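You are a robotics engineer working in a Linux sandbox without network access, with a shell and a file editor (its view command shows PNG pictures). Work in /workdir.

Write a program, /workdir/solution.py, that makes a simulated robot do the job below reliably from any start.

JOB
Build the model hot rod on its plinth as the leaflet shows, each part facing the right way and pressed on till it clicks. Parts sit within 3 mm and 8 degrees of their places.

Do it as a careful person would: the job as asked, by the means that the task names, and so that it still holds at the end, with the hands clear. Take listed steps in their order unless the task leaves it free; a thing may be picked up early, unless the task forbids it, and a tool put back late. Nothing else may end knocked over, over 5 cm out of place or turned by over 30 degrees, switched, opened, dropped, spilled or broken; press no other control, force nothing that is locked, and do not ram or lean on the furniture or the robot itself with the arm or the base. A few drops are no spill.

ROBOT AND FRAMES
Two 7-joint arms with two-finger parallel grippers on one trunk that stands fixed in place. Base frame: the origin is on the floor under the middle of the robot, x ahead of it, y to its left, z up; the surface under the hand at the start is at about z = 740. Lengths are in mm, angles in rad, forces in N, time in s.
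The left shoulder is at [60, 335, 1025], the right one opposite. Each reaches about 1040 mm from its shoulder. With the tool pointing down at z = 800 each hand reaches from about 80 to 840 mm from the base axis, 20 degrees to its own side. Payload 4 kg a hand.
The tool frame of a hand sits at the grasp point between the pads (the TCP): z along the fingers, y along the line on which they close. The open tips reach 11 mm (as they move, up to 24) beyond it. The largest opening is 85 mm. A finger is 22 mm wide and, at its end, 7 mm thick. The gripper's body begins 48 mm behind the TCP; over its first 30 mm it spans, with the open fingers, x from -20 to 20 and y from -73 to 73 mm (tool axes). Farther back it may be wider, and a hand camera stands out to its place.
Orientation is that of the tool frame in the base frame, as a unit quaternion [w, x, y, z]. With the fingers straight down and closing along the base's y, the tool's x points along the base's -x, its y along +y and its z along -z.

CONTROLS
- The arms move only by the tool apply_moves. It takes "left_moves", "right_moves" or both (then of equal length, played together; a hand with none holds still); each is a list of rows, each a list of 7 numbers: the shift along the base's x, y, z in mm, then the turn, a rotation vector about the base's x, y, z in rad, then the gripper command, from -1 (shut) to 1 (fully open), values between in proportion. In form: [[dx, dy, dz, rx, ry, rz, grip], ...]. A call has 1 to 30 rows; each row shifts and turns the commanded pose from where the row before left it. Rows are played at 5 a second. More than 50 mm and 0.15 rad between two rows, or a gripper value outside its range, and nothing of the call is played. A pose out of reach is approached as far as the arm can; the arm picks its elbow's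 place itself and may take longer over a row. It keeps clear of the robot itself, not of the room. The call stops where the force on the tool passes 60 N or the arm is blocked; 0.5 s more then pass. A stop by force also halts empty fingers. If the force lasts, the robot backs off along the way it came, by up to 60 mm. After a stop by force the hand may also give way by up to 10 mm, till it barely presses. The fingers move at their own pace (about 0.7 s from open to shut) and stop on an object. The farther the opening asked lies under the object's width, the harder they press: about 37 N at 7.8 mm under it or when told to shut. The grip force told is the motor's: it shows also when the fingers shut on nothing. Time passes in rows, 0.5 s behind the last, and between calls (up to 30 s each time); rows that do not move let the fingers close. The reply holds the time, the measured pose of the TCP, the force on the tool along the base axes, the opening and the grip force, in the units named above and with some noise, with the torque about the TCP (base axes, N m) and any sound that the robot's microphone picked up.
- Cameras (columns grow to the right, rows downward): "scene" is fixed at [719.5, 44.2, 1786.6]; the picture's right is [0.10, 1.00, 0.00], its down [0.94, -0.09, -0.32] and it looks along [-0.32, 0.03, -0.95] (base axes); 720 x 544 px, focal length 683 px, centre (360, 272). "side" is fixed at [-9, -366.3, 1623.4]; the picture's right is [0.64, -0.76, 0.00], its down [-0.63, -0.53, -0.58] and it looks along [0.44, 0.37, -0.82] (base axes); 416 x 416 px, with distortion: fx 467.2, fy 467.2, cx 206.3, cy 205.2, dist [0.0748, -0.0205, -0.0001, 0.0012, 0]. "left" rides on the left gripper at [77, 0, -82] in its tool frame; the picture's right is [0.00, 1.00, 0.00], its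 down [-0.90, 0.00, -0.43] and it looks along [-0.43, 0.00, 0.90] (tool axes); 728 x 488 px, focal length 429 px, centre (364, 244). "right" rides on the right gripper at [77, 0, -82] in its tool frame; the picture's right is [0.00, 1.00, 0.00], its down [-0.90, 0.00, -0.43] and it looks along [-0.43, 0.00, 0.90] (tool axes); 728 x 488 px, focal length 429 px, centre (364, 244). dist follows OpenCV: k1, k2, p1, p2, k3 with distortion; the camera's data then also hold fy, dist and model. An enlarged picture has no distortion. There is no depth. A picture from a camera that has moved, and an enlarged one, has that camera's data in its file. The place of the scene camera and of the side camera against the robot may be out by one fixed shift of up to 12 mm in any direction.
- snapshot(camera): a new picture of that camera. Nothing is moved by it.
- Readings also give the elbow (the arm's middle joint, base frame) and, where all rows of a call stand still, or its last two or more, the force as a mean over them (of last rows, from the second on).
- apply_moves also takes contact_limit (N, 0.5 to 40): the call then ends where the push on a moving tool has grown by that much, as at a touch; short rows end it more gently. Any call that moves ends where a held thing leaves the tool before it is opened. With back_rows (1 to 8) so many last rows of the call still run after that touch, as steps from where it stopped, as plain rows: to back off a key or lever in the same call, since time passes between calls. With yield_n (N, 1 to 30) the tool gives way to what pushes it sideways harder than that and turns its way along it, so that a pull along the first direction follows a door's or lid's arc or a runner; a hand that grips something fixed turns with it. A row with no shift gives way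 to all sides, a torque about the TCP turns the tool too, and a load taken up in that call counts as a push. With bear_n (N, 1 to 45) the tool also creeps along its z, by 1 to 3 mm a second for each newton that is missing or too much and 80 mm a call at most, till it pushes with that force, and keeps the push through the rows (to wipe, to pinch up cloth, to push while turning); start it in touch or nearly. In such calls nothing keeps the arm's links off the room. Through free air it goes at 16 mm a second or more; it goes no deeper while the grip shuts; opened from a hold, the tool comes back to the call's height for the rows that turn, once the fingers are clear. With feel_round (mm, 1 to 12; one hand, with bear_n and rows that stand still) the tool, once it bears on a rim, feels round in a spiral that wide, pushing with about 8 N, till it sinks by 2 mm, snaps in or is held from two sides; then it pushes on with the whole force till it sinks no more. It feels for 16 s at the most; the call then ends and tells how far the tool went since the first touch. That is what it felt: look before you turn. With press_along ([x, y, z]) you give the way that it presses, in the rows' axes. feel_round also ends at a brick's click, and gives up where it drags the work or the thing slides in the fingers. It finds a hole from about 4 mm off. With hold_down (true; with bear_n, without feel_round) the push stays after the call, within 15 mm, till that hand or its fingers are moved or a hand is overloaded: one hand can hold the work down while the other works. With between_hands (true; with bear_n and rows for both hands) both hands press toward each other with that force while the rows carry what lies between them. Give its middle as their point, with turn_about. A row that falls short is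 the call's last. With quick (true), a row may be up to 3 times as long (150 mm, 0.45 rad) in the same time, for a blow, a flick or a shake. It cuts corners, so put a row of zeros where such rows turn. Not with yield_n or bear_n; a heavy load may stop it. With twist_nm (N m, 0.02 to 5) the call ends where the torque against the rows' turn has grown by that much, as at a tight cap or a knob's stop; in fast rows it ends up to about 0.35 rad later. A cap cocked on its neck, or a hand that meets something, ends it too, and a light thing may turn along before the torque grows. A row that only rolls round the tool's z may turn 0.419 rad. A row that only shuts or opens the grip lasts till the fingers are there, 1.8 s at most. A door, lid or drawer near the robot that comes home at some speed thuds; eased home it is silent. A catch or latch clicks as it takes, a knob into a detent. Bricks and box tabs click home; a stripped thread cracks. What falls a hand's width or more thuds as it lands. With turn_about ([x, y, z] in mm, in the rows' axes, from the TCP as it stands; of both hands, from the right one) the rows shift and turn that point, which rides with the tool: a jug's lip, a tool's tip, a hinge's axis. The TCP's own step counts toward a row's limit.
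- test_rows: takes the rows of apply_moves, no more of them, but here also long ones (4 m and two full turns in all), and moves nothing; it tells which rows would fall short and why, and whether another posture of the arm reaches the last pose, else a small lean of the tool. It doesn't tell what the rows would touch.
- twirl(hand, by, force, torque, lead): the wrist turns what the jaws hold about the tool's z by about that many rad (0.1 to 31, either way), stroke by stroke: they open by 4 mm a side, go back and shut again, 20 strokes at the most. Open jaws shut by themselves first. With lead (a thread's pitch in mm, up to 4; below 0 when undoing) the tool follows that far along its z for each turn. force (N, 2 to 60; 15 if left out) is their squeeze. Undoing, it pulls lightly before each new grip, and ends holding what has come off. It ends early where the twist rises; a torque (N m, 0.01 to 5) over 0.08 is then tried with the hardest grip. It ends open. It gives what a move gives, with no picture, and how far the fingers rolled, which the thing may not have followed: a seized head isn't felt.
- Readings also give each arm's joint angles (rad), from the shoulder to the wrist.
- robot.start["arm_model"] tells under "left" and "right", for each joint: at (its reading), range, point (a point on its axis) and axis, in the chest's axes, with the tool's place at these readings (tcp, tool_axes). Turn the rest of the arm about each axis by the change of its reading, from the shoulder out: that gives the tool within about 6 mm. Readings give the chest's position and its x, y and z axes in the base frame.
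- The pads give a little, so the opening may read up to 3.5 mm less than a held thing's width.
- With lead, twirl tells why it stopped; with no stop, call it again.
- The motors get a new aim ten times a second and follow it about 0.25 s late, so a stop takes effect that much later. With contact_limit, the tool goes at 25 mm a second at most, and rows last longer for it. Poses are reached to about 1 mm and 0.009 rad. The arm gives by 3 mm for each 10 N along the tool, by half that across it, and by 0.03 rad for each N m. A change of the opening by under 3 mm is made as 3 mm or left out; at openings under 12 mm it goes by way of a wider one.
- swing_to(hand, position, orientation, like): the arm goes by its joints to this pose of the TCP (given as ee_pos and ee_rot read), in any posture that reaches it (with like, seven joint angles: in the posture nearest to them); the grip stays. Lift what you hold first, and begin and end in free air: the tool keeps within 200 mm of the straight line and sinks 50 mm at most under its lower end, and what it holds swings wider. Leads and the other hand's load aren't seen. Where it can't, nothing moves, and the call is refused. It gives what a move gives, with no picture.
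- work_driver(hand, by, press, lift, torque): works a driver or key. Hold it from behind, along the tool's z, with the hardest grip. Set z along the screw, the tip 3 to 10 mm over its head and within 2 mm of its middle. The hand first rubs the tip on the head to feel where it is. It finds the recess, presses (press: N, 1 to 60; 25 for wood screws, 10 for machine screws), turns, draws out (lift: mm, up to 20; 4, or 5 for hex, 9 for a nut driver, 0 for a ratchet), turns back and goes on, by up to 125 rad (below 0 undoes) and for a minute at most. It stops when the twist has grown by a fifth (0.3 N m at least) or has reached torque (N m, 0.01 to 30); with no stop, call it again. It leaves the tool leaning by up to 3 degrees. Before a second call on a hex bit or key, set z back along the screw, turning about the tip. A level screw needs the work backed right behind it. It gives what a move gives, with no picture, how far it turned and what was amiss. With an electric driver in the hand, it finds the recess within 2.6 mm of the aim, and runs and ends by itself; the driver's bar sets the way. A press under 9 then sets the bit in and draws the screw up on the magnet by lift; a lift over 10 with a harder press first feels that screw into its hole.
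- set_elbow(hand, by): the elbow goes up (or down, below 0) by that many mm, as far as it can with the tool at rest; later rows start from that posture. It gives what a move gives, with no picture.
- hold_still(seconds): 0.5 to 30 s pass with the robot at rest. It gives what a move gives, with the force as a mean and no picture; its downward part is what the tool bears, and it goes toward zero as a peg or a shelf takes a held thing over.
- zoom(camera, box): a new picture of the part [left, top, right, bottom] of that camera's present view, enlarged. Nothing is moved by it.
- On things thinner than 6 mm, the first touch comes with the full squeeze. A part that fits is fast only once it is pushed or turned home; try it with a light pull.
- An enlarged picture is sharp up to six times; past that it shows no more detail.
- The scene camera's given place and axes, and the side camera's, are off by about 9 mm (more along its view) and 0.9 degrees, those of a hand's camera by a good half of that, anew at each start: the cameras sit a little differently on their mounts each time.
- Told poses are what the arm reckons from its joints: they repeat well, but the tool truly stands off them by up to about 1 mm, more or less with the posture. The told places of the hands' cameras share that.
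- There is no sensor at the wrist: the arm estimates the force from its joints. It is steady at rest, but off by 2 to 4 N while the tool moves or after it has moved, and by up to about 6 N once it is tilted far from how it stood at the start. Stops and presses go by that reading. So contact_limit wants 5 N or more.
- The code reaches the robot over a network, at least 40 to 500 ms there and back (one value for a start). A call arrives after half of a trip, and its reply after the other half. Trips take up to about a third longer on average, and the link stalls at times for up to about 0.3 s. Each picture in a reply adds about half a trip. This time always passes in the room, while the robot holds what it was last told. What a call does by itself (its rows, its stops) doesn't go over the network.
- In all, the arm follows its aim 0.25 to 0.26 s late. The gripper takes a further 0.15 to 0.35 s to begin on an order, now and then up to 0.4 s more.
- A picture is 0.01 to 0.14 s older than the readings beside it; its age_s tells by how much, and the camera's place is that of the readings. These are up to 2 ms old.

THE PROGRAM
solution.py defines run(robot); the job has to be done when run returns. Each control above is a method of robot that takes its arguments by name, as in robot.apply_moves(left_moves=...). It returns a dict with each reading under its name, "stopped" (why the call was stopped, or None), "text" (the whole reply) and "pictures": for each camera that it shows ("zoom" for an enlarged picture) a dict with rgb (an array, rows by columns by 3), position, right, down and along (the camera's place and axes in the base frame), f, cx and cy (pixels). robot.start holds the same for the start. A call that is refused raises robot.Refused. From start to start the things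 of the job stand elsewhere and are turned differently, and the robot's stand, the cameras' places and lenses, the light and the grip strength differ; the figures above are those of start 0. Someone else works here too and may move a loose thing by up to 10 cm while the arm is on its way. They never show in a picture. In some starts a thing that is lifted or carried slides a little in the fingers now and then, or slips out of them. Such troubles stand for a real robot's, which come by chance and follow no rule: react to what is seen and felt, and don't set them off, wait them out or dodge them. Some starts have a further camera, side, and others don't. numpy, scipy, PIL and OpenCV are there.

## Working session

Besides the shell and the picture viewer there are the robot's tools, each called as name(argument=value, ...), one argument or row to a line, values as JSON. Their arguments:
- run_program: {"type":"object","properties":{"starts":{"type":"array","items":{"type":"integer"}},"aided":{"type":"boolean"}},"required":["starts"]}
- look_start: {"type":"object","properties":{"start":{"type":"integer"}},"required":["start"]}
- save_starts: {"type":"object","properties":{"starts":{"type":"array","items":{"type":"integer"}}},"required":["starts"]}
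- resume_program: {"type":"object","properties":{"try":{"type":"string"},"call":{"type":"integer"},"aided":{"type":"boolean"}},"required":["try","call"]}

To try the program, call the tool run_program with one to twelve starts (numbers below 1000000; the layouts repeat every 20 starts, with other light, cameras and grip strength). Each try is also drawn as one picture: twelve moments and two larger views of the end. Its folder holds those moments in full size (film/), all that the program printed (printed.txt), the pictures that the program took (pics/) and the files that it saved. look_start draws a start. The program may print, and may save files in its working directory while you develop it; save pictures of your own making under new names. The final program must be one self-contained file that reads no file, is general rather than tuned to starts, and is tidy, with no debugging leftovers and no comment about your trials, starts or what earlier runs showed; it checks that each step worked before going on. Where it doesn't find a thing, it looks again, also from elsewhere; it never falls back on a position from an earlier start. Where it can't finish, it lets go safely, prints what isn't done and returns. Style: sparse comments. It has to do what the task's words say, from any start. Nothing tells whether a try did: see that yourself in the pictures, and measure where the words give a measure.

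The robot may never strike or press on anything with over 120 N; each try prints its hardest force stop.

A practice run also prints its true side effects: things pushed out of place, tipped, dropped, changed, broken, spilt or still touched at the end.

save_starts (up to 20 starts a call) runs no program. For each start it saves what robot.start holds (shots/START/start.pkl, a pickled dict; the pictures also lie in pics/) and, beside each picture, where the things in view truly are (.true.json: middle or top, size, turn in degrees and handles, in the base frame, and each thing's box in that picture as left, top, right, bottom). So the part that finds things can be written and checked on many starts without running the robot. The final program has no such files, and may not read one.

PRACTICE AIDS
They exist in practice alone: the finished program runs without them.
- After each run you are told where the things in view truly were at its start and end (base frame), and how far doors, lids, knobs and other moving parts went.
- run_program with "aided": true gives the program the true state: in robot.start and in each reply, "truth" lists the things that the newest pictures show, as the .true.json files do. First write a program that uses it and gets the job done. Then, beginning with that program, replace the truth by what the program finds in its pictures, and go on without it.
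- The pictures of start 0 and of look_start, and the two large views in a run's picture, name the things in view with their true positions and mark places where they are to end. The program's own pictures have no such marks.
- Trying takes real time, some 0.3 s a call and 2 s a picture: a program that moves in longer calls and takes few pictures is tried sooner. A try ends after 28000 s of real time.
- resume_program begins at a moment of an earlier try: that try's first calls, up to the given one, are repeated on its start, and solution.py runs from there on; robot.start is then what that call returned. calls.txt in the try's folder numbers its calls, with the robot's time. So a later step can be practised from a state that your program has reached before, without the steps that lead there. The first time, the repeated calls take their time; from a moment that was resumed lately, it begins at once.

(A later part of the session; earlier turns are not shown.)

run_program(
  starts=[0],
  aided=true,
)

```text
start 0: the program ran to its end; ended at 6 s after 12 calls; force stops 0; side effects: none; picture: runs/002_start0/film.png
truly, at the start (base frame, mm): chassis plinth middle [520.0, 70.0, 767.0], turned -90.0 degrees; narrow wheel middle [339.0, 421.0, 768.0], turned -87.0 degrees; narrow wheel middle [344.0, 331.0, 768.0], turned -87.0 degrees; wide wheel middle [361.0, -154.0, 773.0], turned -96.0 degrees; wide wheel middle [352.0, -244.0, 773.0], turned -96.0 degrees; engine block middle [435.0, 259.0, 766.0], turned -139.0 degrees; ribbed blower middle [642.0, 350.0, 750.0], turned 82.0 degrees; air scoop middle [445.0, 495.0, 751.0], turned -164.0 degrees; radiator middle [604.0, 292.0, 754.0], turned -126.0 degrees; headlamp bar middle [438.0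, 370.0, 754.0], turned 88.0 degrees; exhaust stack middle [522.0, 415.0, 765.0], turned 90.0 degrees; exhaust stack middle [567.0, 408.0, 755.0], turned -1.0 degrees; car body middle [438.0, -210.0, 766.0], turned 43.0 degrees; bucket seat middle [567.0, -323.0, 759.0], turned -173.0 degrees; bucket seat middle [400.0, -278.0, 755.0], turned -12.0 degrees; steering column middle [431.0, -326.0, 754.0], turned -89.0 degrees
truly, at the end (base frame, mm): chassis plinth middle [520.0, 70.0, 767.0], turned -90.0 degrees; narrow wheel middle [339.0, 421.0, 768.0], turned -87.0 degrees; narrow wheel middle [344.0, 331.0, 768.0], turned -87.0 degrees; wide wheel middle [361.0, -154.0, 773.0], turned -96.0 degrees; wide wheel middle [352.0, -244.0, 773.0], turned -96.0 degrees; engine block middle [435.0, 259.0, 766.0], turned -139.0 degrees; ribbed blower middle [642.0, 350.0, 750.0], turned 82.0 degrees; air scoop middle [445.0, 495.0, 751.0], turned -164.0 degrees; radiator middle [604.0, 292.0, 754.0], turned -126.0 degrees; headlamp bar middle [438.0, 370.0, 754.0], turned 88.0 degrees; exhaust stack middle [522.0, 415.0, 765.0], turned 90.0 degrees; exhaust stack middle [567.0, 408.0, 755.0], turned -1.0 degrees; car body middle [438.0, -210.0, 766.0], turned 43.0 degrees; bucket seat middle [567.0, -323.0, 759.0], turned -173.0 degrees; bucket seat middle [400.0, -278.0, 755.0], turned -12.0 degrees; steering column middle [431.0, -326.0, 754.0], turned -89.0 degrees
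time_s: 1.4
left_ee_pos: [429.3, 165.2, 1068.6]
left_ee_rot: [0.0, 0.0, 1.0, 0.0]
left_ft_force: [0.2, -0.4, 0.3]
left_ft_torque: [0.1, 0.06, 0.0]
left_grip_width: 85.2
left_grip_force: 0.1
left_joint angles: [-0.086, 0.295, -0.681, 1.506, 0.187, 1.407, 2.538]
left_elbow: [177.9, 346.9, 1427.8]
right_ee_pos: [399.7, -349.9, 1099.8]
right_ee_rot: [0.001, -0.002, 1.0, 0.002]
right_ft_force: [-0.2, 2.4, -1.3]
right_ft_torque: [-0.32, 0.16, 0.06]
right_grip_width: 85.2
right_grip_force: 0.1
right_joint angles: [-1.161, 0.353, -1.489, 1.592, 0.347, 1.52, 2.806]
right_elbow: [105.0, -462.0, 1422.0]
right joints allow a turn about the tool's z of: [6.109, -0.873]
chest position: [0.0, -0.1, 1024.9]
chest axes: [[1.0, 0.0, 0.0], [0.0, 1.0, -0.0001], [0.0, 0.0001, 1.0]]
[]
time_s: 3.4
left_ee_pos: [499.7, 50.6, 999.2]
left_ee_rot: [0.295, -0.002, 0.956, -0.001]
left_ft_force: [1.6, 1.2, 0.8]
left_ft_torque: [-0.28, 0.41, -0.07]
left_grip_width: 85.2
left_grip_force: 0.0
left_joint angles: [0.545, 0.319, -0.34, 1.847, 0.85, 0.754, 1.721]
left_elbow: [173.9, 268.0, 1424.9]
right_ee_pos: [399.6, -350.1, 1099.9]
right_ee_rot: [0.0, -0.001, 1.0, 0.0]
right_ft_force: [-0.9, -0.6, -1.0]
right_ft_torque: [0.08, 0.08, -0.02]
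right_grip_width: 85.2
right_grip_force: 0.1
right_joint angles: [-1.152, 0.351, -1.484, 1.59, 0.351, 1.524, 2.801]
right_elbow: [106.1, -462.0, 1422.0]
left joints allow a turn about the tool's z of: [1.396, -6.109]
chest position: [0.0, -0.2, 1024.9]
chest axes: [[1.0, 0.0, 0.0], [0.0, 1.0, -0.0001], [0.0, 0.0001, 1.0]]
[]
taken
2.99 times; it has an f, cx and cy of its own {'position': array([ 390.9,   50.4, 1024.1]), 'right': array([-0.0015,  1.    , -0.0011]), 'down': array([0.5006, 0.0018, 0.8657]), 'along': array([ 8.657e-01,  8.000e-04, -5.006e-01]), 'f': 1284.2, 'cx': -361.8, 'cy': -242.5, 'age_s': 0.13, 'rgb': (488, 728, 3)}
```

```bash
cd /workdir; ls -R runs/002_start0 | head -60; cat runs/002_start0/calls.txt
```

```text
runs/002_start0:
calls.txt
film
film.png
pics
printed.txt
solution.py

runs/002_start0/film:
00_0s.png
01_0s.png
02_0s.png
03_5s.png
04_5s.png
05_5s.png
06_5s.png
07_5s.png
08_5s.png
09_6s.png
10_6s.png
11_6s.png

runs/002_start0/pics:
000_left.json
000_left.png
000_right.json
000_right.png
000_scene.json
000_scene.png
000_side.json
000_side.png
003_left.json
003_left.png
004_zoom.json
004_zoom.png
005_zoom.json
005_zoom.png
006_zoom.json
006_zoom.png
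007_zoom.json
007_zoom.png
008_zoom.json
008_zoom.png
009_zoom.json
009_zoom.png
010_zoom.json
010_zoom.png
012_zoom.json
012_zoom.png
013_zoom.json
013_zoom.png
1 1.4 s apply_moves
2 3.4 s apply_moves
3 3.5 s snapshot
4 3.7 s zoom
5 4.0 s zoom
6 4.2 s zoom
7 4.4 s zoom
8 4.8 s zoom
9 5.0 s zoom
10 5.2 s zoom
11 5.4 s zoom
12 5.7 s zoom
```

View /workdir/runs/002_start0/film.png

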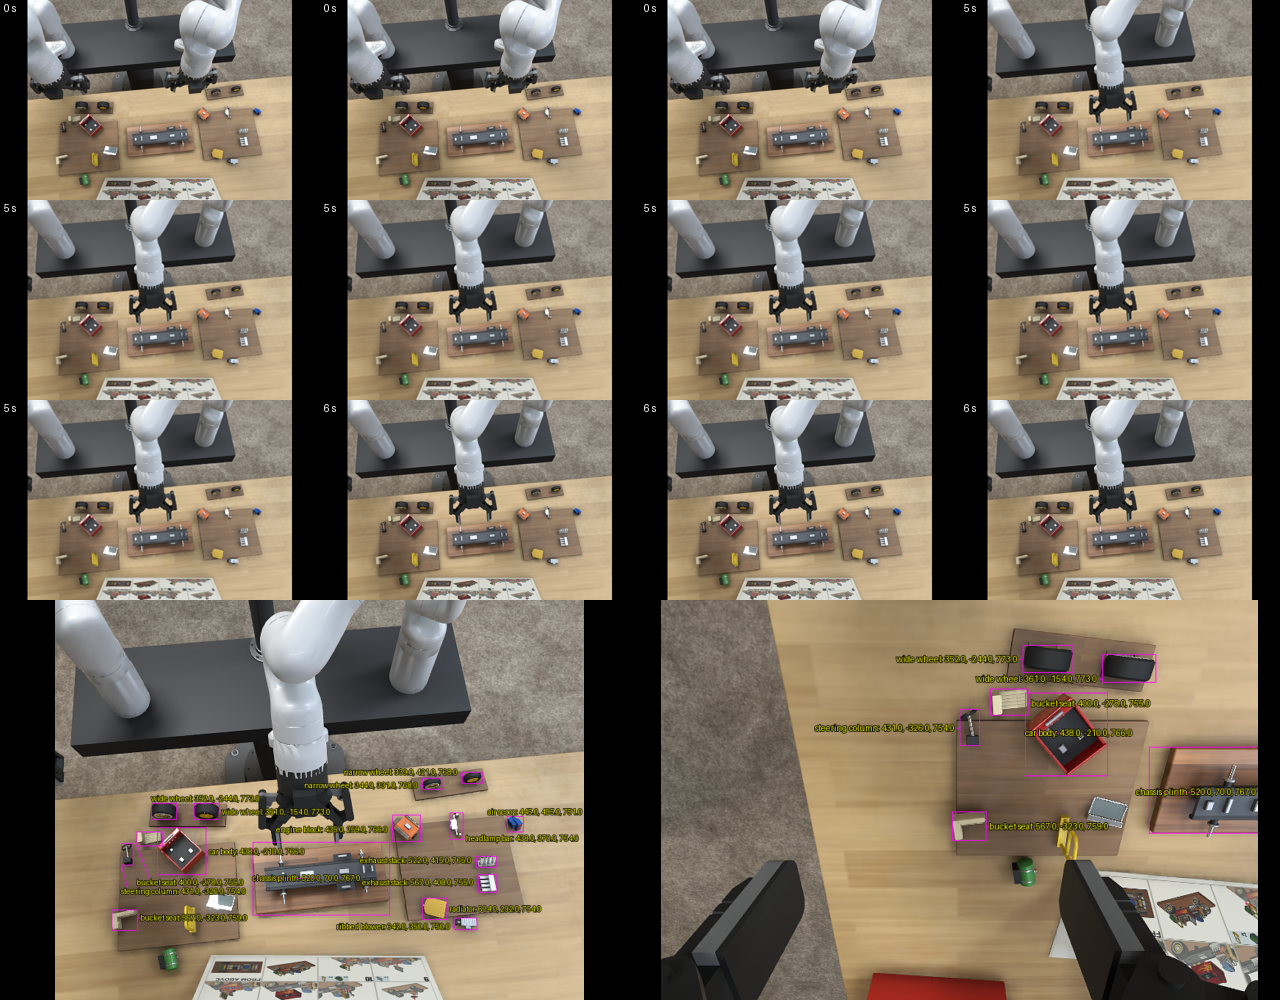

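View /workdir/runs/002_start0/pics/003_left.png

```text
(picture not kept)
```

```bash
cd /workdir; cat > solution.py <<'EOF'
import numpy as np, pickle, cv2
from scipy.spatial.transform import Rotation as Rot

def Rq(q): return Rot.from_quat([q[1],q[2],q[3],q[0]]).as_matrix()
def run(robot):
    st={'r':robot.start}
    def goto(h,p,R,grip=1):
        r=st['r']
        p0=np.array(r[h+'_ee_pos']);R0=Rq(r[h+'_ee_rot'])
        d=np.array(p)-p0; w=Rot.from_matrix(R@R0.T).as_rotvec()
        n=int(max(1,np.ceil(np.linalg.norm(d)/45),np.ceil(np.linalg.norm(w)/0.14)))
        rows=[list(d/n)+list(w/n)+[grip]]*n
        while rows:
            st['r']=robot.apply_moves(**{h+'_moves':rows[:30]}); rows=rows[30:]
    D=np.array([[-1,0,0],[0,1,0],[0,0,-1.]])
    Ry=lambda a:Rot.from_rotvec([0,a,0]).as_matrix()
    goto('right',[400,-350,1100],D)
    goto('left',[500,50,1000],Ry(-0.6)@D)
    p=robot.snapshot(camera='left')['pictures']['left']
    goto('left',[520,50,1020],Ry(-0.9)@D)
    r=robot.snapshot(camera='left'); print(r['text'])
    for i in range(4):
        for j in range(3):
            cx=180+i*117; cy=65+j*92
            r=robot.zoom(camera='left',box=[cx-85,cy-57,cx+85,cy+57])
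            cv2.imwrite(f'leaf_{j}{i}.png',r['pictures']['zoom']['rgb'][::-1,::-1,::-1])
EOF
```

```text
(no output)
```

run_program(
  starts=[0],
  aided=true,
)

```text
start 0: the program ran to its end; ended at 8 s after 17 calls; force stops 0; side effects: none; picture: runs/003_start0/film.png
truly, at the start (base frame, mm): chassis plinth middle [520.0, 70.0, 767.0], turned -90.0 degrees; narrow wheel middle [339.0, 421.0, 768.0], turned -87.0 degrees; narrow wheel middle [344.0, 331.0, 768.0], turned -87.0 degrees; wide wheel middle [361.0, -154.0, 773.0], turned -96.0 degrees; wide wheel middle [352.0, -244.0, 773.0], turned -96.0 degrees; engine block middle [435.0, 259.0, 766.0], turned -139.0 degrees; ribbed blower middle [642.0, 350.0, 750.0], turned 82.0 degrees; air scoop middle [445.0, 495.0, 751.0], turned -164.0 degrees; radiator middle [604.0, 292.0, 754.0], turned -126.0 degrees; headlamp bar middle [438.0, 370.0, 754.0], turned 88.0 degrees; exhaust stack middle [522.0, 415.0, 765.0], turned 90.0 degrees; exhaust stack middle [567.0, 408.0, 755.0], turned -1.0 degrees; car body middle [438.0, -210.0, 766.0], turned 43.0 degrees; bucket seat middle [567.0, -323.0, 759.0], turned -173.0 degrees; bucket seat middle [400.0, -278.0, 755.0], turned -12.0 degrees; steering column middle [431.0, -326.0, 754.0], turned -89.0 degrees
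truly, at the end (base frame, mm): chassis plinth middle [520.0, 70.0, 767.0], turned -90.0 degrees; narrow wheel middle [339.0, 421.0, 768.0], turned -87.0 degrees; narrow wheel middle [344.0, 331.0, 768.0], turned -87.0 degrees; wide wheel middle [361.0, -154.0, 773.0], turned -96.0 degrees; wide wheel middle [352.0, -244.0, 773.0], turned -96.0 degrees; engine block middle [435.0, 259.0, 766.0], turned -139.0 degrees; ribbed blower middle [642.0, 350.0, 750.0], turned 82.0 degrees; air scoop middle [445.0, 495.0, 751.0], turned -164.0 degrees; radiator middle [604.0, 292.0, 754.0], turned -126.0 degrees; headlamp bar middle [438.0, 370.0, 754.0], turned 88.0 degrees; exhaust stack middle [522.0, 415.0, 765.0], turned 90.0 degrees; exhaust stack middle [567.0, 408.0, 755.0], turned -1.0 degrees; car body middle [438.0, -210.0, 766.0], turned 43.0 degrees; bucket seat middle [567.0, -323.0, 759.0], turned -173.0 degrees; bucket seat middle [400.0, -278.0, 755.0], turned -12.0 degrees; steering column middle [431.0, -326.0, 754.0], turned -89.0 degrees
taken
```

```bash
cd /workdir; ls runs/003_start0 runs/003_start0/pics; python3 -c "
import cv2,numpy as np
L=lambda j,i:cv2.imread(f'runs/003_start0/leaf_{j}{i}.png')
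for j in range(3):
    cv2.imwrite(f'pics/leaf{j}.png',np.vstack([np.hstack([L(j,3),L(j,2)]),np.hstack([L(j,1),L(j,0)])]))
"
```

```text
runs/003_start0:
calls.txt
film
film.png
leaf_00.png
leaf_01.png
leaf_02.png
leaf_03.png
leaf_10.png
leaf_11.png
leaf_12.png
leaf_13.png
leaf_20.png
leaf_21.png
leaf_22.png
leaf_23.png
pics
printed.txt
solution.py

runs/003_start0/pics:
000_left.json
000_left.png
000_right.json
000_right.png
000_scene.json
000_scene.png
000_side.json
000_side.png
003_left.json
003_left.png
005_left.json
005_left.png
006_zoom.json
006_zoom.png
008_zoom.json
008_zoom.png
009_zoom.json
009_zoom.png
010_zoom.json
010_zoom.png
011_zoom.json
011_zoom.png
012_zoom.json
012_zoom.png
013_zoom.json
013_zoom.png
014_zoom.json
014_zoom.png
015_zoom.json
015_zoom.png
016_zoom.json
016_zoom.png
017_zoom.json
017_zoom.png
018_zoom.json
018_zoom.png
```

View /workdir/pics/leaf2.png

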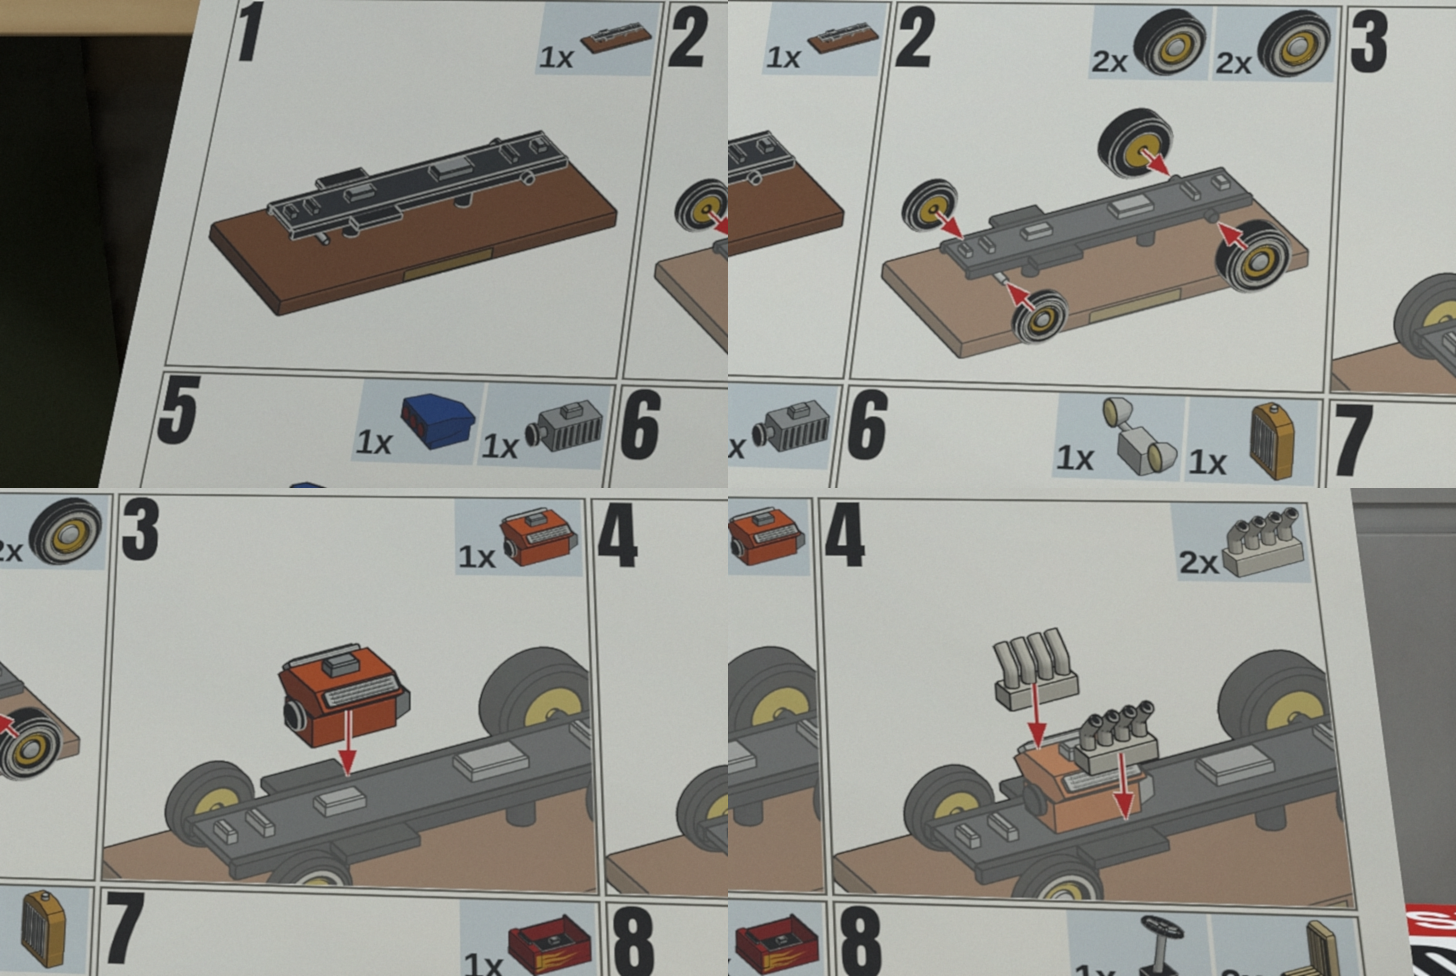

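View /workdir/pics/leaf1.png

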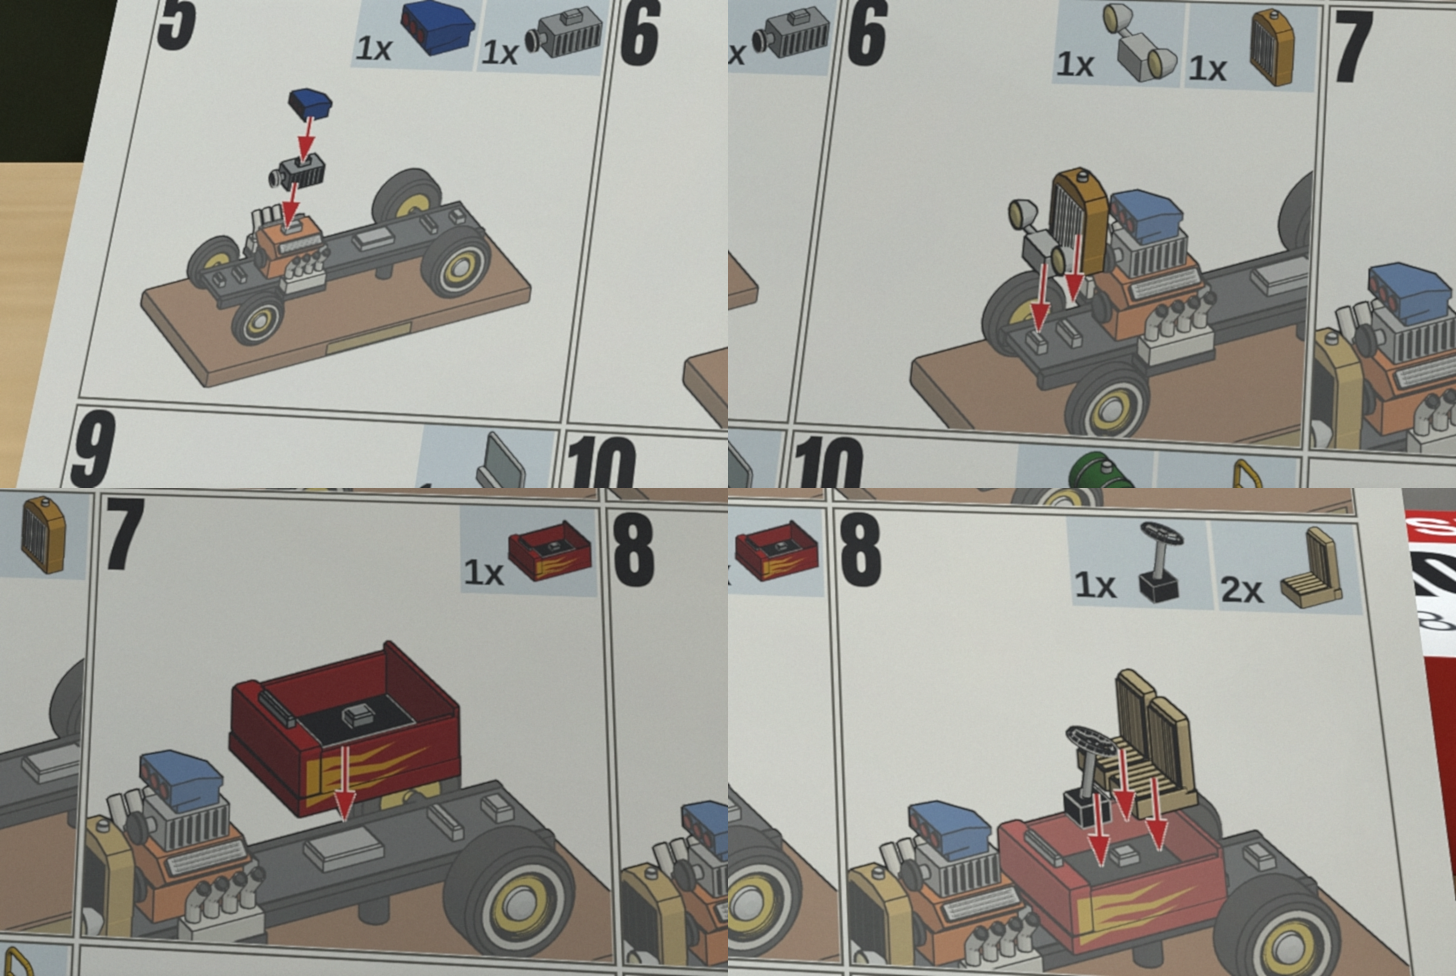

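View /workdir/pics/leaf0.png

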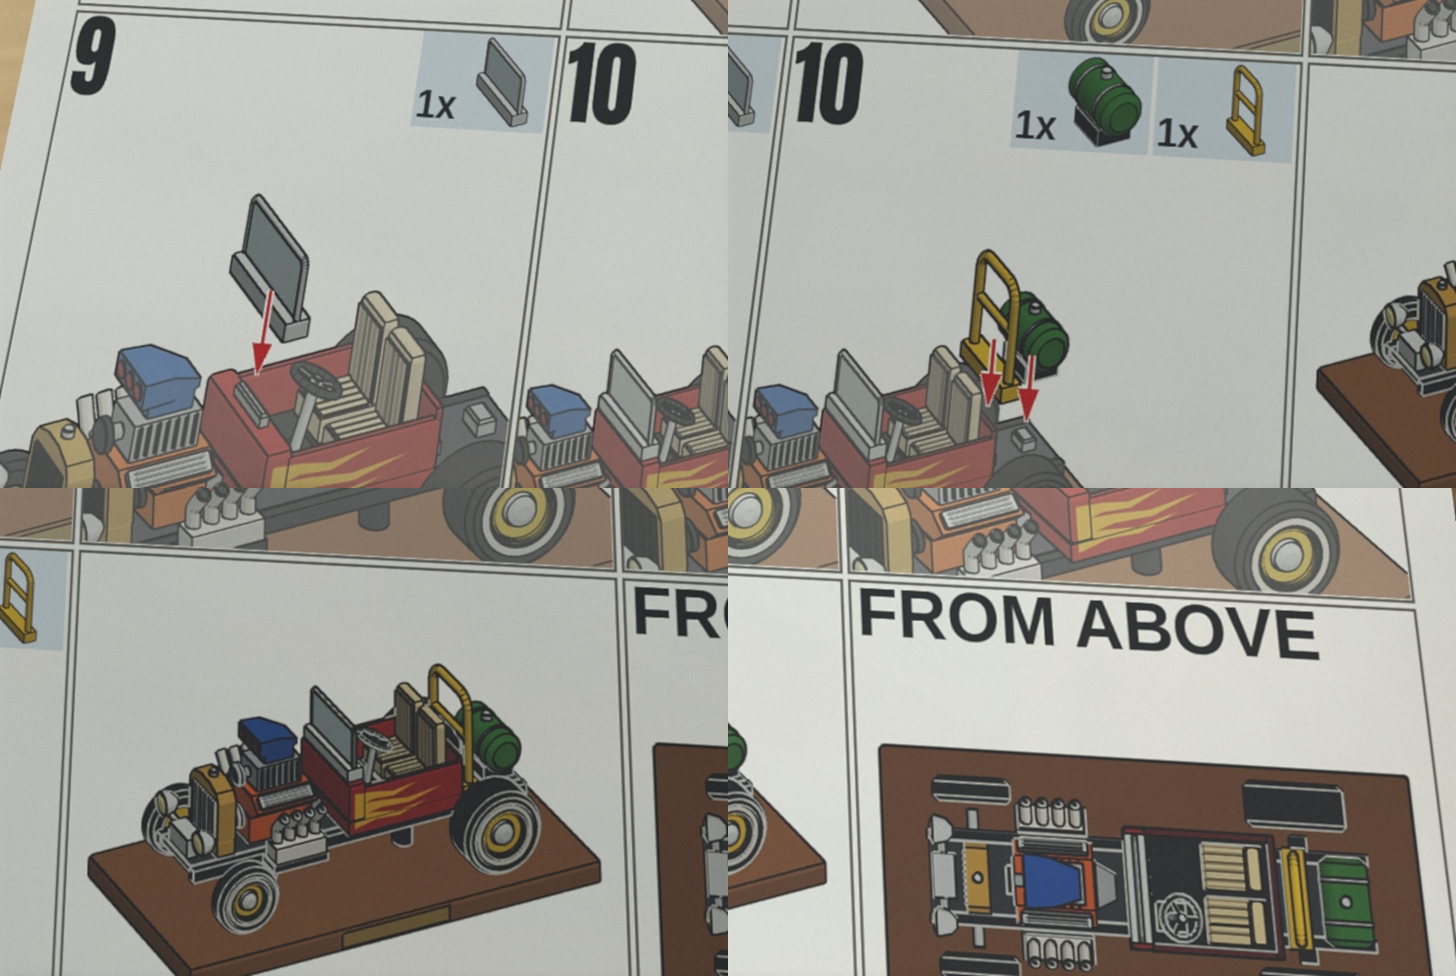

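```bash
cd /workdir; which gcc g++ cc clang; python3 -V; python3 -c "
import pkgutil; print([m.name for m in pkgutil.iter_modules() if m.module_finder.path.find('site-packages')>=0 or m.module_finder.path.find('dist-packages')>=0])"; lscpu | egrep 'Model name|Flags' | cut -c1-300; df -h /workdir | tail -1; python3 -c "
import pickle,numpy as np,cv2
from scipy.spatial.transform import Rotation as Rot
np.set_printoptions(precision=2,suppress=True,linewidth=200)
def Rq(q): return Rot.from_quat([q[1],q[2],q[3],q[0]]).as_matrix()
ims=[]
for i in range(20):
    d=pickle.load(open(f'shots/{i}/start.pkl','rb'))
    s=''
    for h in ['left','right']:
        p=d['pictures'][h];R=Rq(d[h+'_ee_rot'])
        s+=f\"{np.array(d[h+'_ee_pos']).round()} {(R.T@(p['position']-d[h+'_ee_pos'])).round()} {R.T@p['along']} {p['f']:.0f} {p['rgb'].shape[:2]} {p.get('dist','')} | \"
    print(i,s,list(d['pictures'])[3:],d['chest position'])
    ims.append(cv2.resize(d['pictures']['left' if i%2 else 'right']['rgb'][...,::-1],(480,320),interpolation=cv2.INTER_AREA))
cv2.imwrite('pics/hands.png',np.vstack([np.hstack(ims[r*4:r*4+4]) for r in range(5)]))
"
```

```text
Python 3.13.15
['OpenGL', 'PIL', 'absl', 'etils', 'fsspec', 'glfw', 'importlib_resources', 'mujoco', 'numpy', 'scipy', 'typing_extensions', 'zipp']
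/dev/vda        252G  1.5G   80G   2% /
0 [ 429.  165. 1069.] [ 76.   0. -82.] [-0.43  0.    0.9 ] 429 (488, 728)  | [ 416. -195. 1085.] [ 77.  -0. -82.] [-0.43  0.    0.9 ] 429 (488, 728)  |  ['side'] [0.0, -0.2, 1024.9]
1 [ 503.  207. 1015.] [ 78.   0. -82.] [-0.43  0.    0.9 ] 429 (488, 728)  | [ 494. -227. 1018.] [ 77.   0. -82.] [-0.43  0.    0.9 ] 429 (488, 728)  |  ['side'] [0.1, -0.2, 1024.8]
2 [ 477.  261. 1009.] [ 76.   0. -82.] [-0.43 -0.    0.9 ] 429 (488, 728)  | [ 449.  -98. 1088.] [ 76.  -0. -83.] [-0.43 -0.    0.9 ] 429 (488, 728)  |  ['side'] [-0.0, -0.0, 1024.8]
3 [ 451.   90. 1077.] [ 77.   0. -82.] [-0.43  0.    0.9 ] 429 (488, 728)  | [ 457. -294. 1044.] [ 77.   0. -82.] [-0.43 -0.    0.9 ] 429 (488, 728)  |  ['side'] [0.1, 0.1, 1024.8]
4 [ 448.  104. 1059.] [ 77.   1. -82.] [-0.43 -0.    0.9 ] 429 (488, 728)  | [ 473. -268. 1036.] [ 76.  -0. -82.] [-0.43  0.    0.9 ] 429 (488, 728)  |  ['side'] [-0.0, -0.1, 1024.9]
5 [ 481.  253. 1041.] [ 77.   0. -82.] [-0.43 -0.    0.9 ] 429 (488, 728)  | [ 474. -265. 1042.] [ 77.   1. -82.] [-0.43 -0.    0.9 ] 429 (488, 728)  |  ['side'] [0.1, -0.1, 1024.8]
6 [ 583.   78. 1007.] [ 77.  -0. -82.] [-0.43 -0.    0.9 ] 429 (488, 728)  | [ 461. -289. 1082.] [ 77.   0. -82.] [-0.43  0.    0.9 ] 429 (488, 728)  |  ['side'] [0.0, -0.0, 1024.8]
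7 [ 448.  102. 1068.] [ 76.   0. -82.] [-0.43  0.    0.9 ] 429 (488, 728)  | [ 454. -298. 1041.] [ 77.  -0. -82.] [-0.43  0.    0.9 ] 429 (488, 728)  |  ['side'] [-0.2, 0.0, 1024.7]
8 [ 474.  266. 1027.] [ 76.   0. -82.] [-0.43 -0.    0.9 ] 429 (488, 728)  | [ 428. -167. 1096.] [ 77.  -1. -82.] [-0.43  0.    0.9 ] 429 (488, 728)  |  ['side'] [0.1, -0.1, 1024.8]
9 [ 425.  175. 1085.] [ 77.  -0. -82.] [-0.43  0.    0.9 ] 429 (488, 728)  | [ 480. -255. 1068.] [ 77.   0. -82.] [-0.43  0.    0.9 ] 429 (488, 728)  |  ['side'] [-0.2, 0.1, 1024.9]
10 [ 448.  107. 1086.] [ 78.  -0. -82.] [-0.43 -0.    0.9 ] 429 (488, 728)  | [ 467. -278. 1094.] [ 77.   0. -82.] [-0.43  0.    0.9 ] 429 (488, 728)  |  ['side'] [-0.0, 0.0, 1025.0]
11 [ 438.  140. 1077.] [ 77.   1. -82.] [-0.43  0.    0.9 ] 429 (488, 728)  | [ 512. -281. 1016.] [ 76.   1. -82.] [-0.43  0.    0.9 ] 429 (488, 728)  |  ['side'] [0.1, -0.0, 1024.8]
12 [ 527.  136. 1004.] [ 77.   0. -82.] [-0.43  0.    0.9 ] 429 (488, 728)  | [ 459. -290. 1089.] [ 76.  -0. -82.] [-0.43 -0.    0.9 ] 429 (488, 728)  |  ['side'] [-0.1, 0.2, 1024.7]
13 [ 414.  203. 1081.] [ 77.   0. -82.] [-0.43 -0.    0.9 ] 429 (488, 728)  | [ 520. -156. 1023.] [ 77.  -0. -82.] [-0.43 -0.    0.9 ] 429 (488, 728)  |  ['side'] [0.1, -0.1, 1024.6]
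14 [ 525.  138. 1001.] [ 77.   1. -82.] [-0.43  0.    0.9 ] 429 (488, 728)  | [ 490. -236. 1056.] [ 76.   0. -82.] [-0.43 -0.    0.9 ] 429 (488, 728)  |  ['side'] [0.1, 0.0, 1024.7]
15 [ 483.  249. 1023.] [ 77.  -1. -82.] [-0.43 -0.    0.9 ] 429 (488, 728)  | [ 515. -172. 1020.] [ 77.   0. -83.] [-0.43  0.    0.9 ] 429 (488, 728)  |  ['side'] [-0.1, -0.1, 1024.7]
16 [ 460.  288. 1083.] [ 77.  -0. -82.] [-0.43  0.    0.9 ] 429 (488, 728)  | [ 528. -128.  991.] [ 77.   0. -82.] [-0.43  0.    0.9 ] 429 (488, 728)  |  ['side'] [-0.0, -0.1, 1024.7]
17 [526. 140. 989.] [ 77.   1. -82.] [-0.43 -0.    0.9 ] 429 (488, 728)  | [ 497. -220. 1018.] [ 76.  -0. -82.] [-0.43  0.    0.9 ] 429 (488, 728)  |  ['side'] [-0.1, -0.1, 1024.7]
18 [ 430.  162. 1095.] [ 77.   1. -81.] [-0.43  0.    0.9 ] 429 (488, 728)  | [ 500. -214. 1061.] [ 76.  -0. -83.] [-0.43 -0.    0.9 ] 429 (488, 728)  |  ['side'] [0.0, 0.0, 1024.9]
19 [ 448.  102. 1038.] [ 78.   0. -82.] [-0.43 -0.    0.9 ] 429 (488, 728)  | [ 548. -304.  994.] [ 76.   0. -83.] [-0.43 -0.    0.9 ] 429 (488, 728)  |  ['side'] [-0.1, 0.1, 1024.7]which: no gcc in (/usr/local/sbin:/usr/local/bin:/usr/sbin:/usr/bin:/sbin:/bin)
which: no g++ in (/usr/local/sbin:/usr/local/bin:/usr/sbin:/usr/bin:/sbin:/bin)
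which: no cc in (/usr/local/sbin:/usr/local/bin:/usr/sbin:/usr/bin:/sbin:/bin)
which: no clang in (/usr/local/sbin:/usr/local/bin:/usr/sbin:/usr/bin:/sbin:/bin)
bash: lscpu: command not found
```

View /workdir/pics/hands.png

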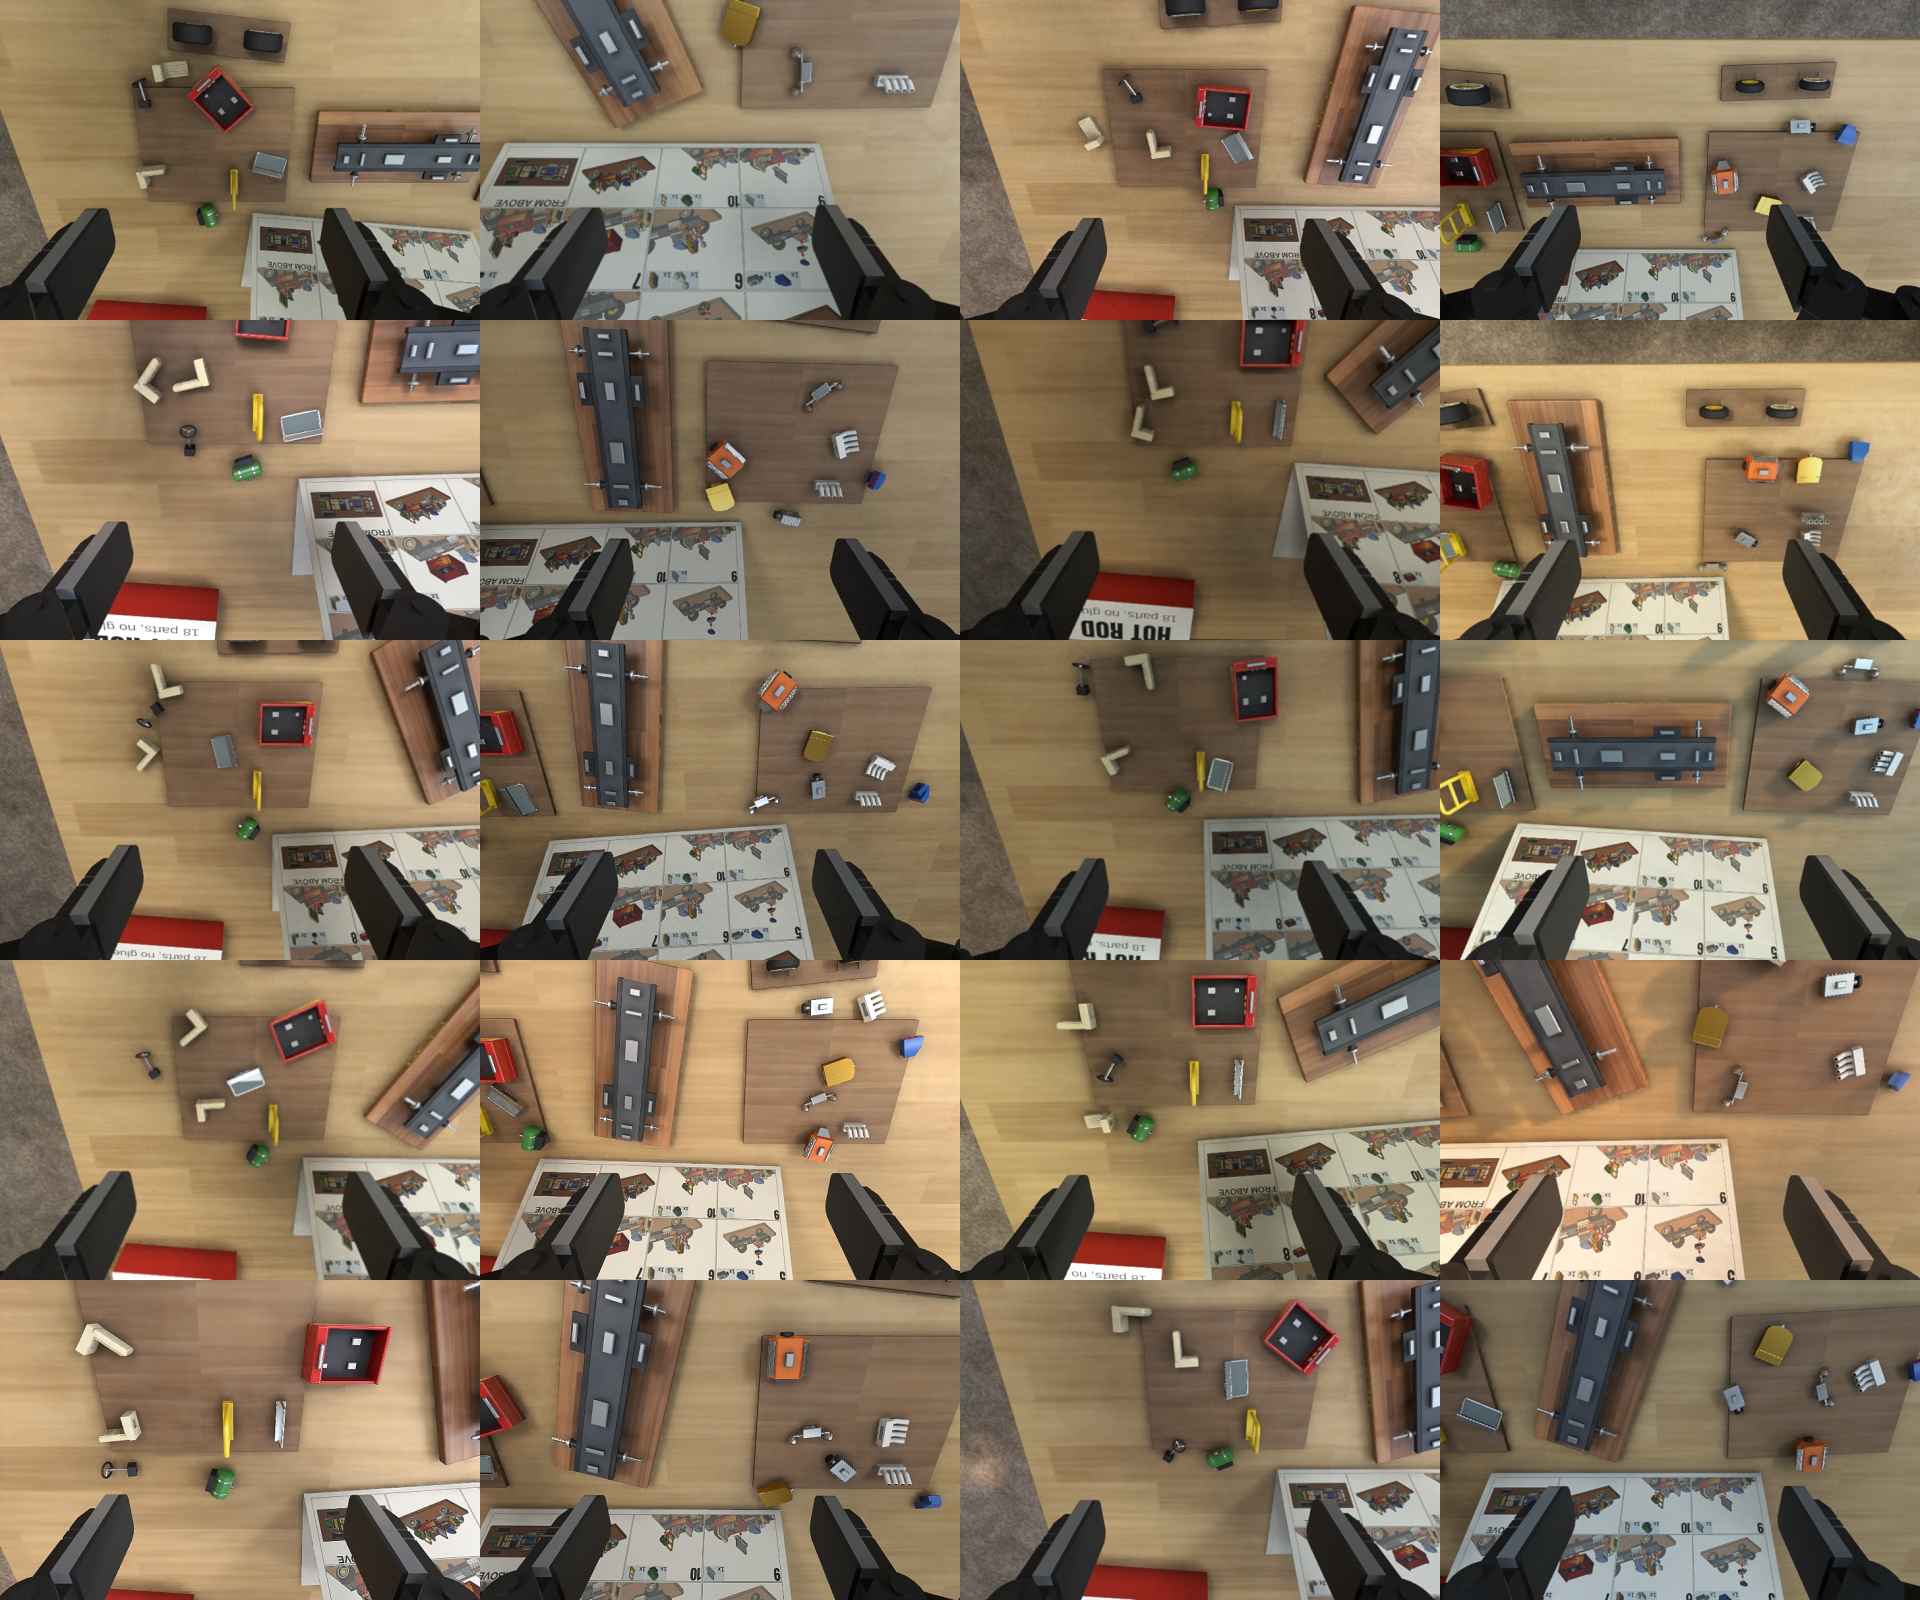

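```bash
mkdir -p /workdir/dev; cd /workdir; cat > dev/survey_head.py <<'EOF'
import numpy as np, pickle, cv2, time, os
from scipy.spatial.transform import Rotation as Rot
def Rq(q): return Rot.from_quat([q[1],q[2],q[3],q[0]]).as_matrix()
def qR(R):
    q=Rot.from_matrix(R).as_quat(); return [float(q[3]),float(q[0]),float(q[1]),float(q[2])]
D=np.array([[-1,0,0],[0,1,0],[0,0,-1.]])
Rx=lambda a:Rot.from_rotvec([a,0,0]).as_matrix()
Ry=lambda a:Rot.from_rotvec([0,a,0]).as_matrix()
Rz=lambda a:Rot.from_rotvec([0,0,a]).as_matrix()
CAM=np.array([77,0,-82.]); CA=np.arcsin(0.431)
class S:
    def __init__(s,robot):
        s.robot=robot; s.r=robot.start; s.shots=[]; s.grip={'left':1,'right':1}; s.truth={}
    def rows(s,h,p,R,step=45):
        p0=np.array(s.r[h+'_ee_pos']);R0=Rq(s.r[h+'_ee_rot'])
        d=np.array(p)-p0; w=Rot.from_matrix(R@R0.T).as_rotvec()
        n=int(max(1,np.ceil(np.linalg.norm(d)/step),np.ceil(np.linalg.norm(w)/0.14)))
        return [[float(v) for v in list(d/n)+list(w/n)+[s.grip[h]]]]*n
    def goto(s,h,p,R,step=45,**kw):
        rows=s.rows(h,p,R,step)
        while rows:
            s.r=s.robot.apply_moves(**{h+'_moves':rows[:30]},**kw); rows=rows[30:]
            if s.r['stopped']: print('stopped',s.r['stopped']); break
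        e=np.linalg.norm(np.array(s.r[h+'_ee_pos'])-p)
        return e<5
    def setgrip(s,h,w):
        s.grip[h]=w/42.5-1
        s.r=s.robot.apply_moves(**{h+'_moves':[[0,0,0,0,0,0,s.grip[h]]]*3})
    def keep(s,tag,h,r,key):
        p=dict(r['pictures'][key]); p['rgb']=cv2.imencode('.jpg',p['rgb'][...,::-1],[1,97])[1]
        s.shots.append(dict(tag=tag,hand=h,pic=p,state={k:v for k,v in s.r.items() if k not in('pictures','text')},truth=r.get('truth')))
    def snap(s,tag,h):
        r=s.robot.snapshot(camera=h); s.keep(tag,h,r,h); return r
    def zoom(s,tag,h,P,half):
        p0=np.array(s.r[h+'_ee_pos']);R0=Rq(s.r[h+'_ee_rot'])
        q=R0.T@(np.array(P)-p0)-CAM
        x=q[1]; y=-q[0]*np.cos(CA)-q[2]*np.sin(CA); z=-q[0]*np.sin(CA)+q[2]*np.cos(CA)
        u=364+429*x/z; v=244+429*y/z; b=max(41,429*half/z); a=b*728/488
        u=min(max(u,a),728-a); v=min(max(v,b),488-b)
        r=s.robot.zoom(camera=h,box=[int(u-a),int(v-b),int(u+a),int(v+b)]); s.keep(tag,h,r,'zoom'); return r
    def view(s,h,P,az,el,d,up=0.12):
        # camera looks along azimuth az, down by el; target a little above the picture's middle
        az=np.radians(az); el=np.radians(el)
        dirn=np.array([np.cos(el)*np.cos(az),np.cos(el)*np.sin(az),-np.sin(el)])
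        R=Rz(az)@Ry(-(np.pi/2-el+up-CA))@D
        return s.goto(h,np.array(P)-d*dirn-R@CAM,R)
    def save(s):
        pickle.dump(s.shots,open('shots.pkl','wb'))
EOF
cat dev/survey_head.py > solution.py; cat >> solution.py <<'EOF'
def run(robot):
    s=S(robot); t0=time.time()
    print(os.getcwd(), os.cpu_count(), os.path.exists('/workdir/dev'))
    print([m for m in dir(robot) if not m.startswith('_')])
    r=robot.test_rows(left_moves=[[0,0,0,0,0,2.0,1],[900,0,0,0,0,0,1]]); print(r)
    things={}
    for h,y in (('left',330),('right',-250)):
        s.goto(h,[480,y,1000],D); r=s.snap('mat',h)
        for t in r['truth']['things'] if isinstance(r['truth'],dict) else r['truth']:
            things[t['name'],tuple(t['centre'])]=t
    print(r['truth'])
    for h in ('left','right'):
        L=[t for t in things.values() if (t['centre'][1]>0)==(h=='left')]
        for az,el,d in ((0,90,230),(0,40,230),(-60 if h=='left' else 60,35,230),(50 if h=='left' else -50,35,230)):
            for t in L:
                if t['name']=='chassis plinth': continue
                if s.view(h,t['centre'],az,el,d):
                    s.zoom(t['name'],h,t['centre'],max(t['size'])*0.62+5)
            print(h,az,el,time.time()-t0)
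        s.goto(h,[400,450 if h=='left' else -450,1050],D)
    s.save()
EOF
```

```text
(no output)
```

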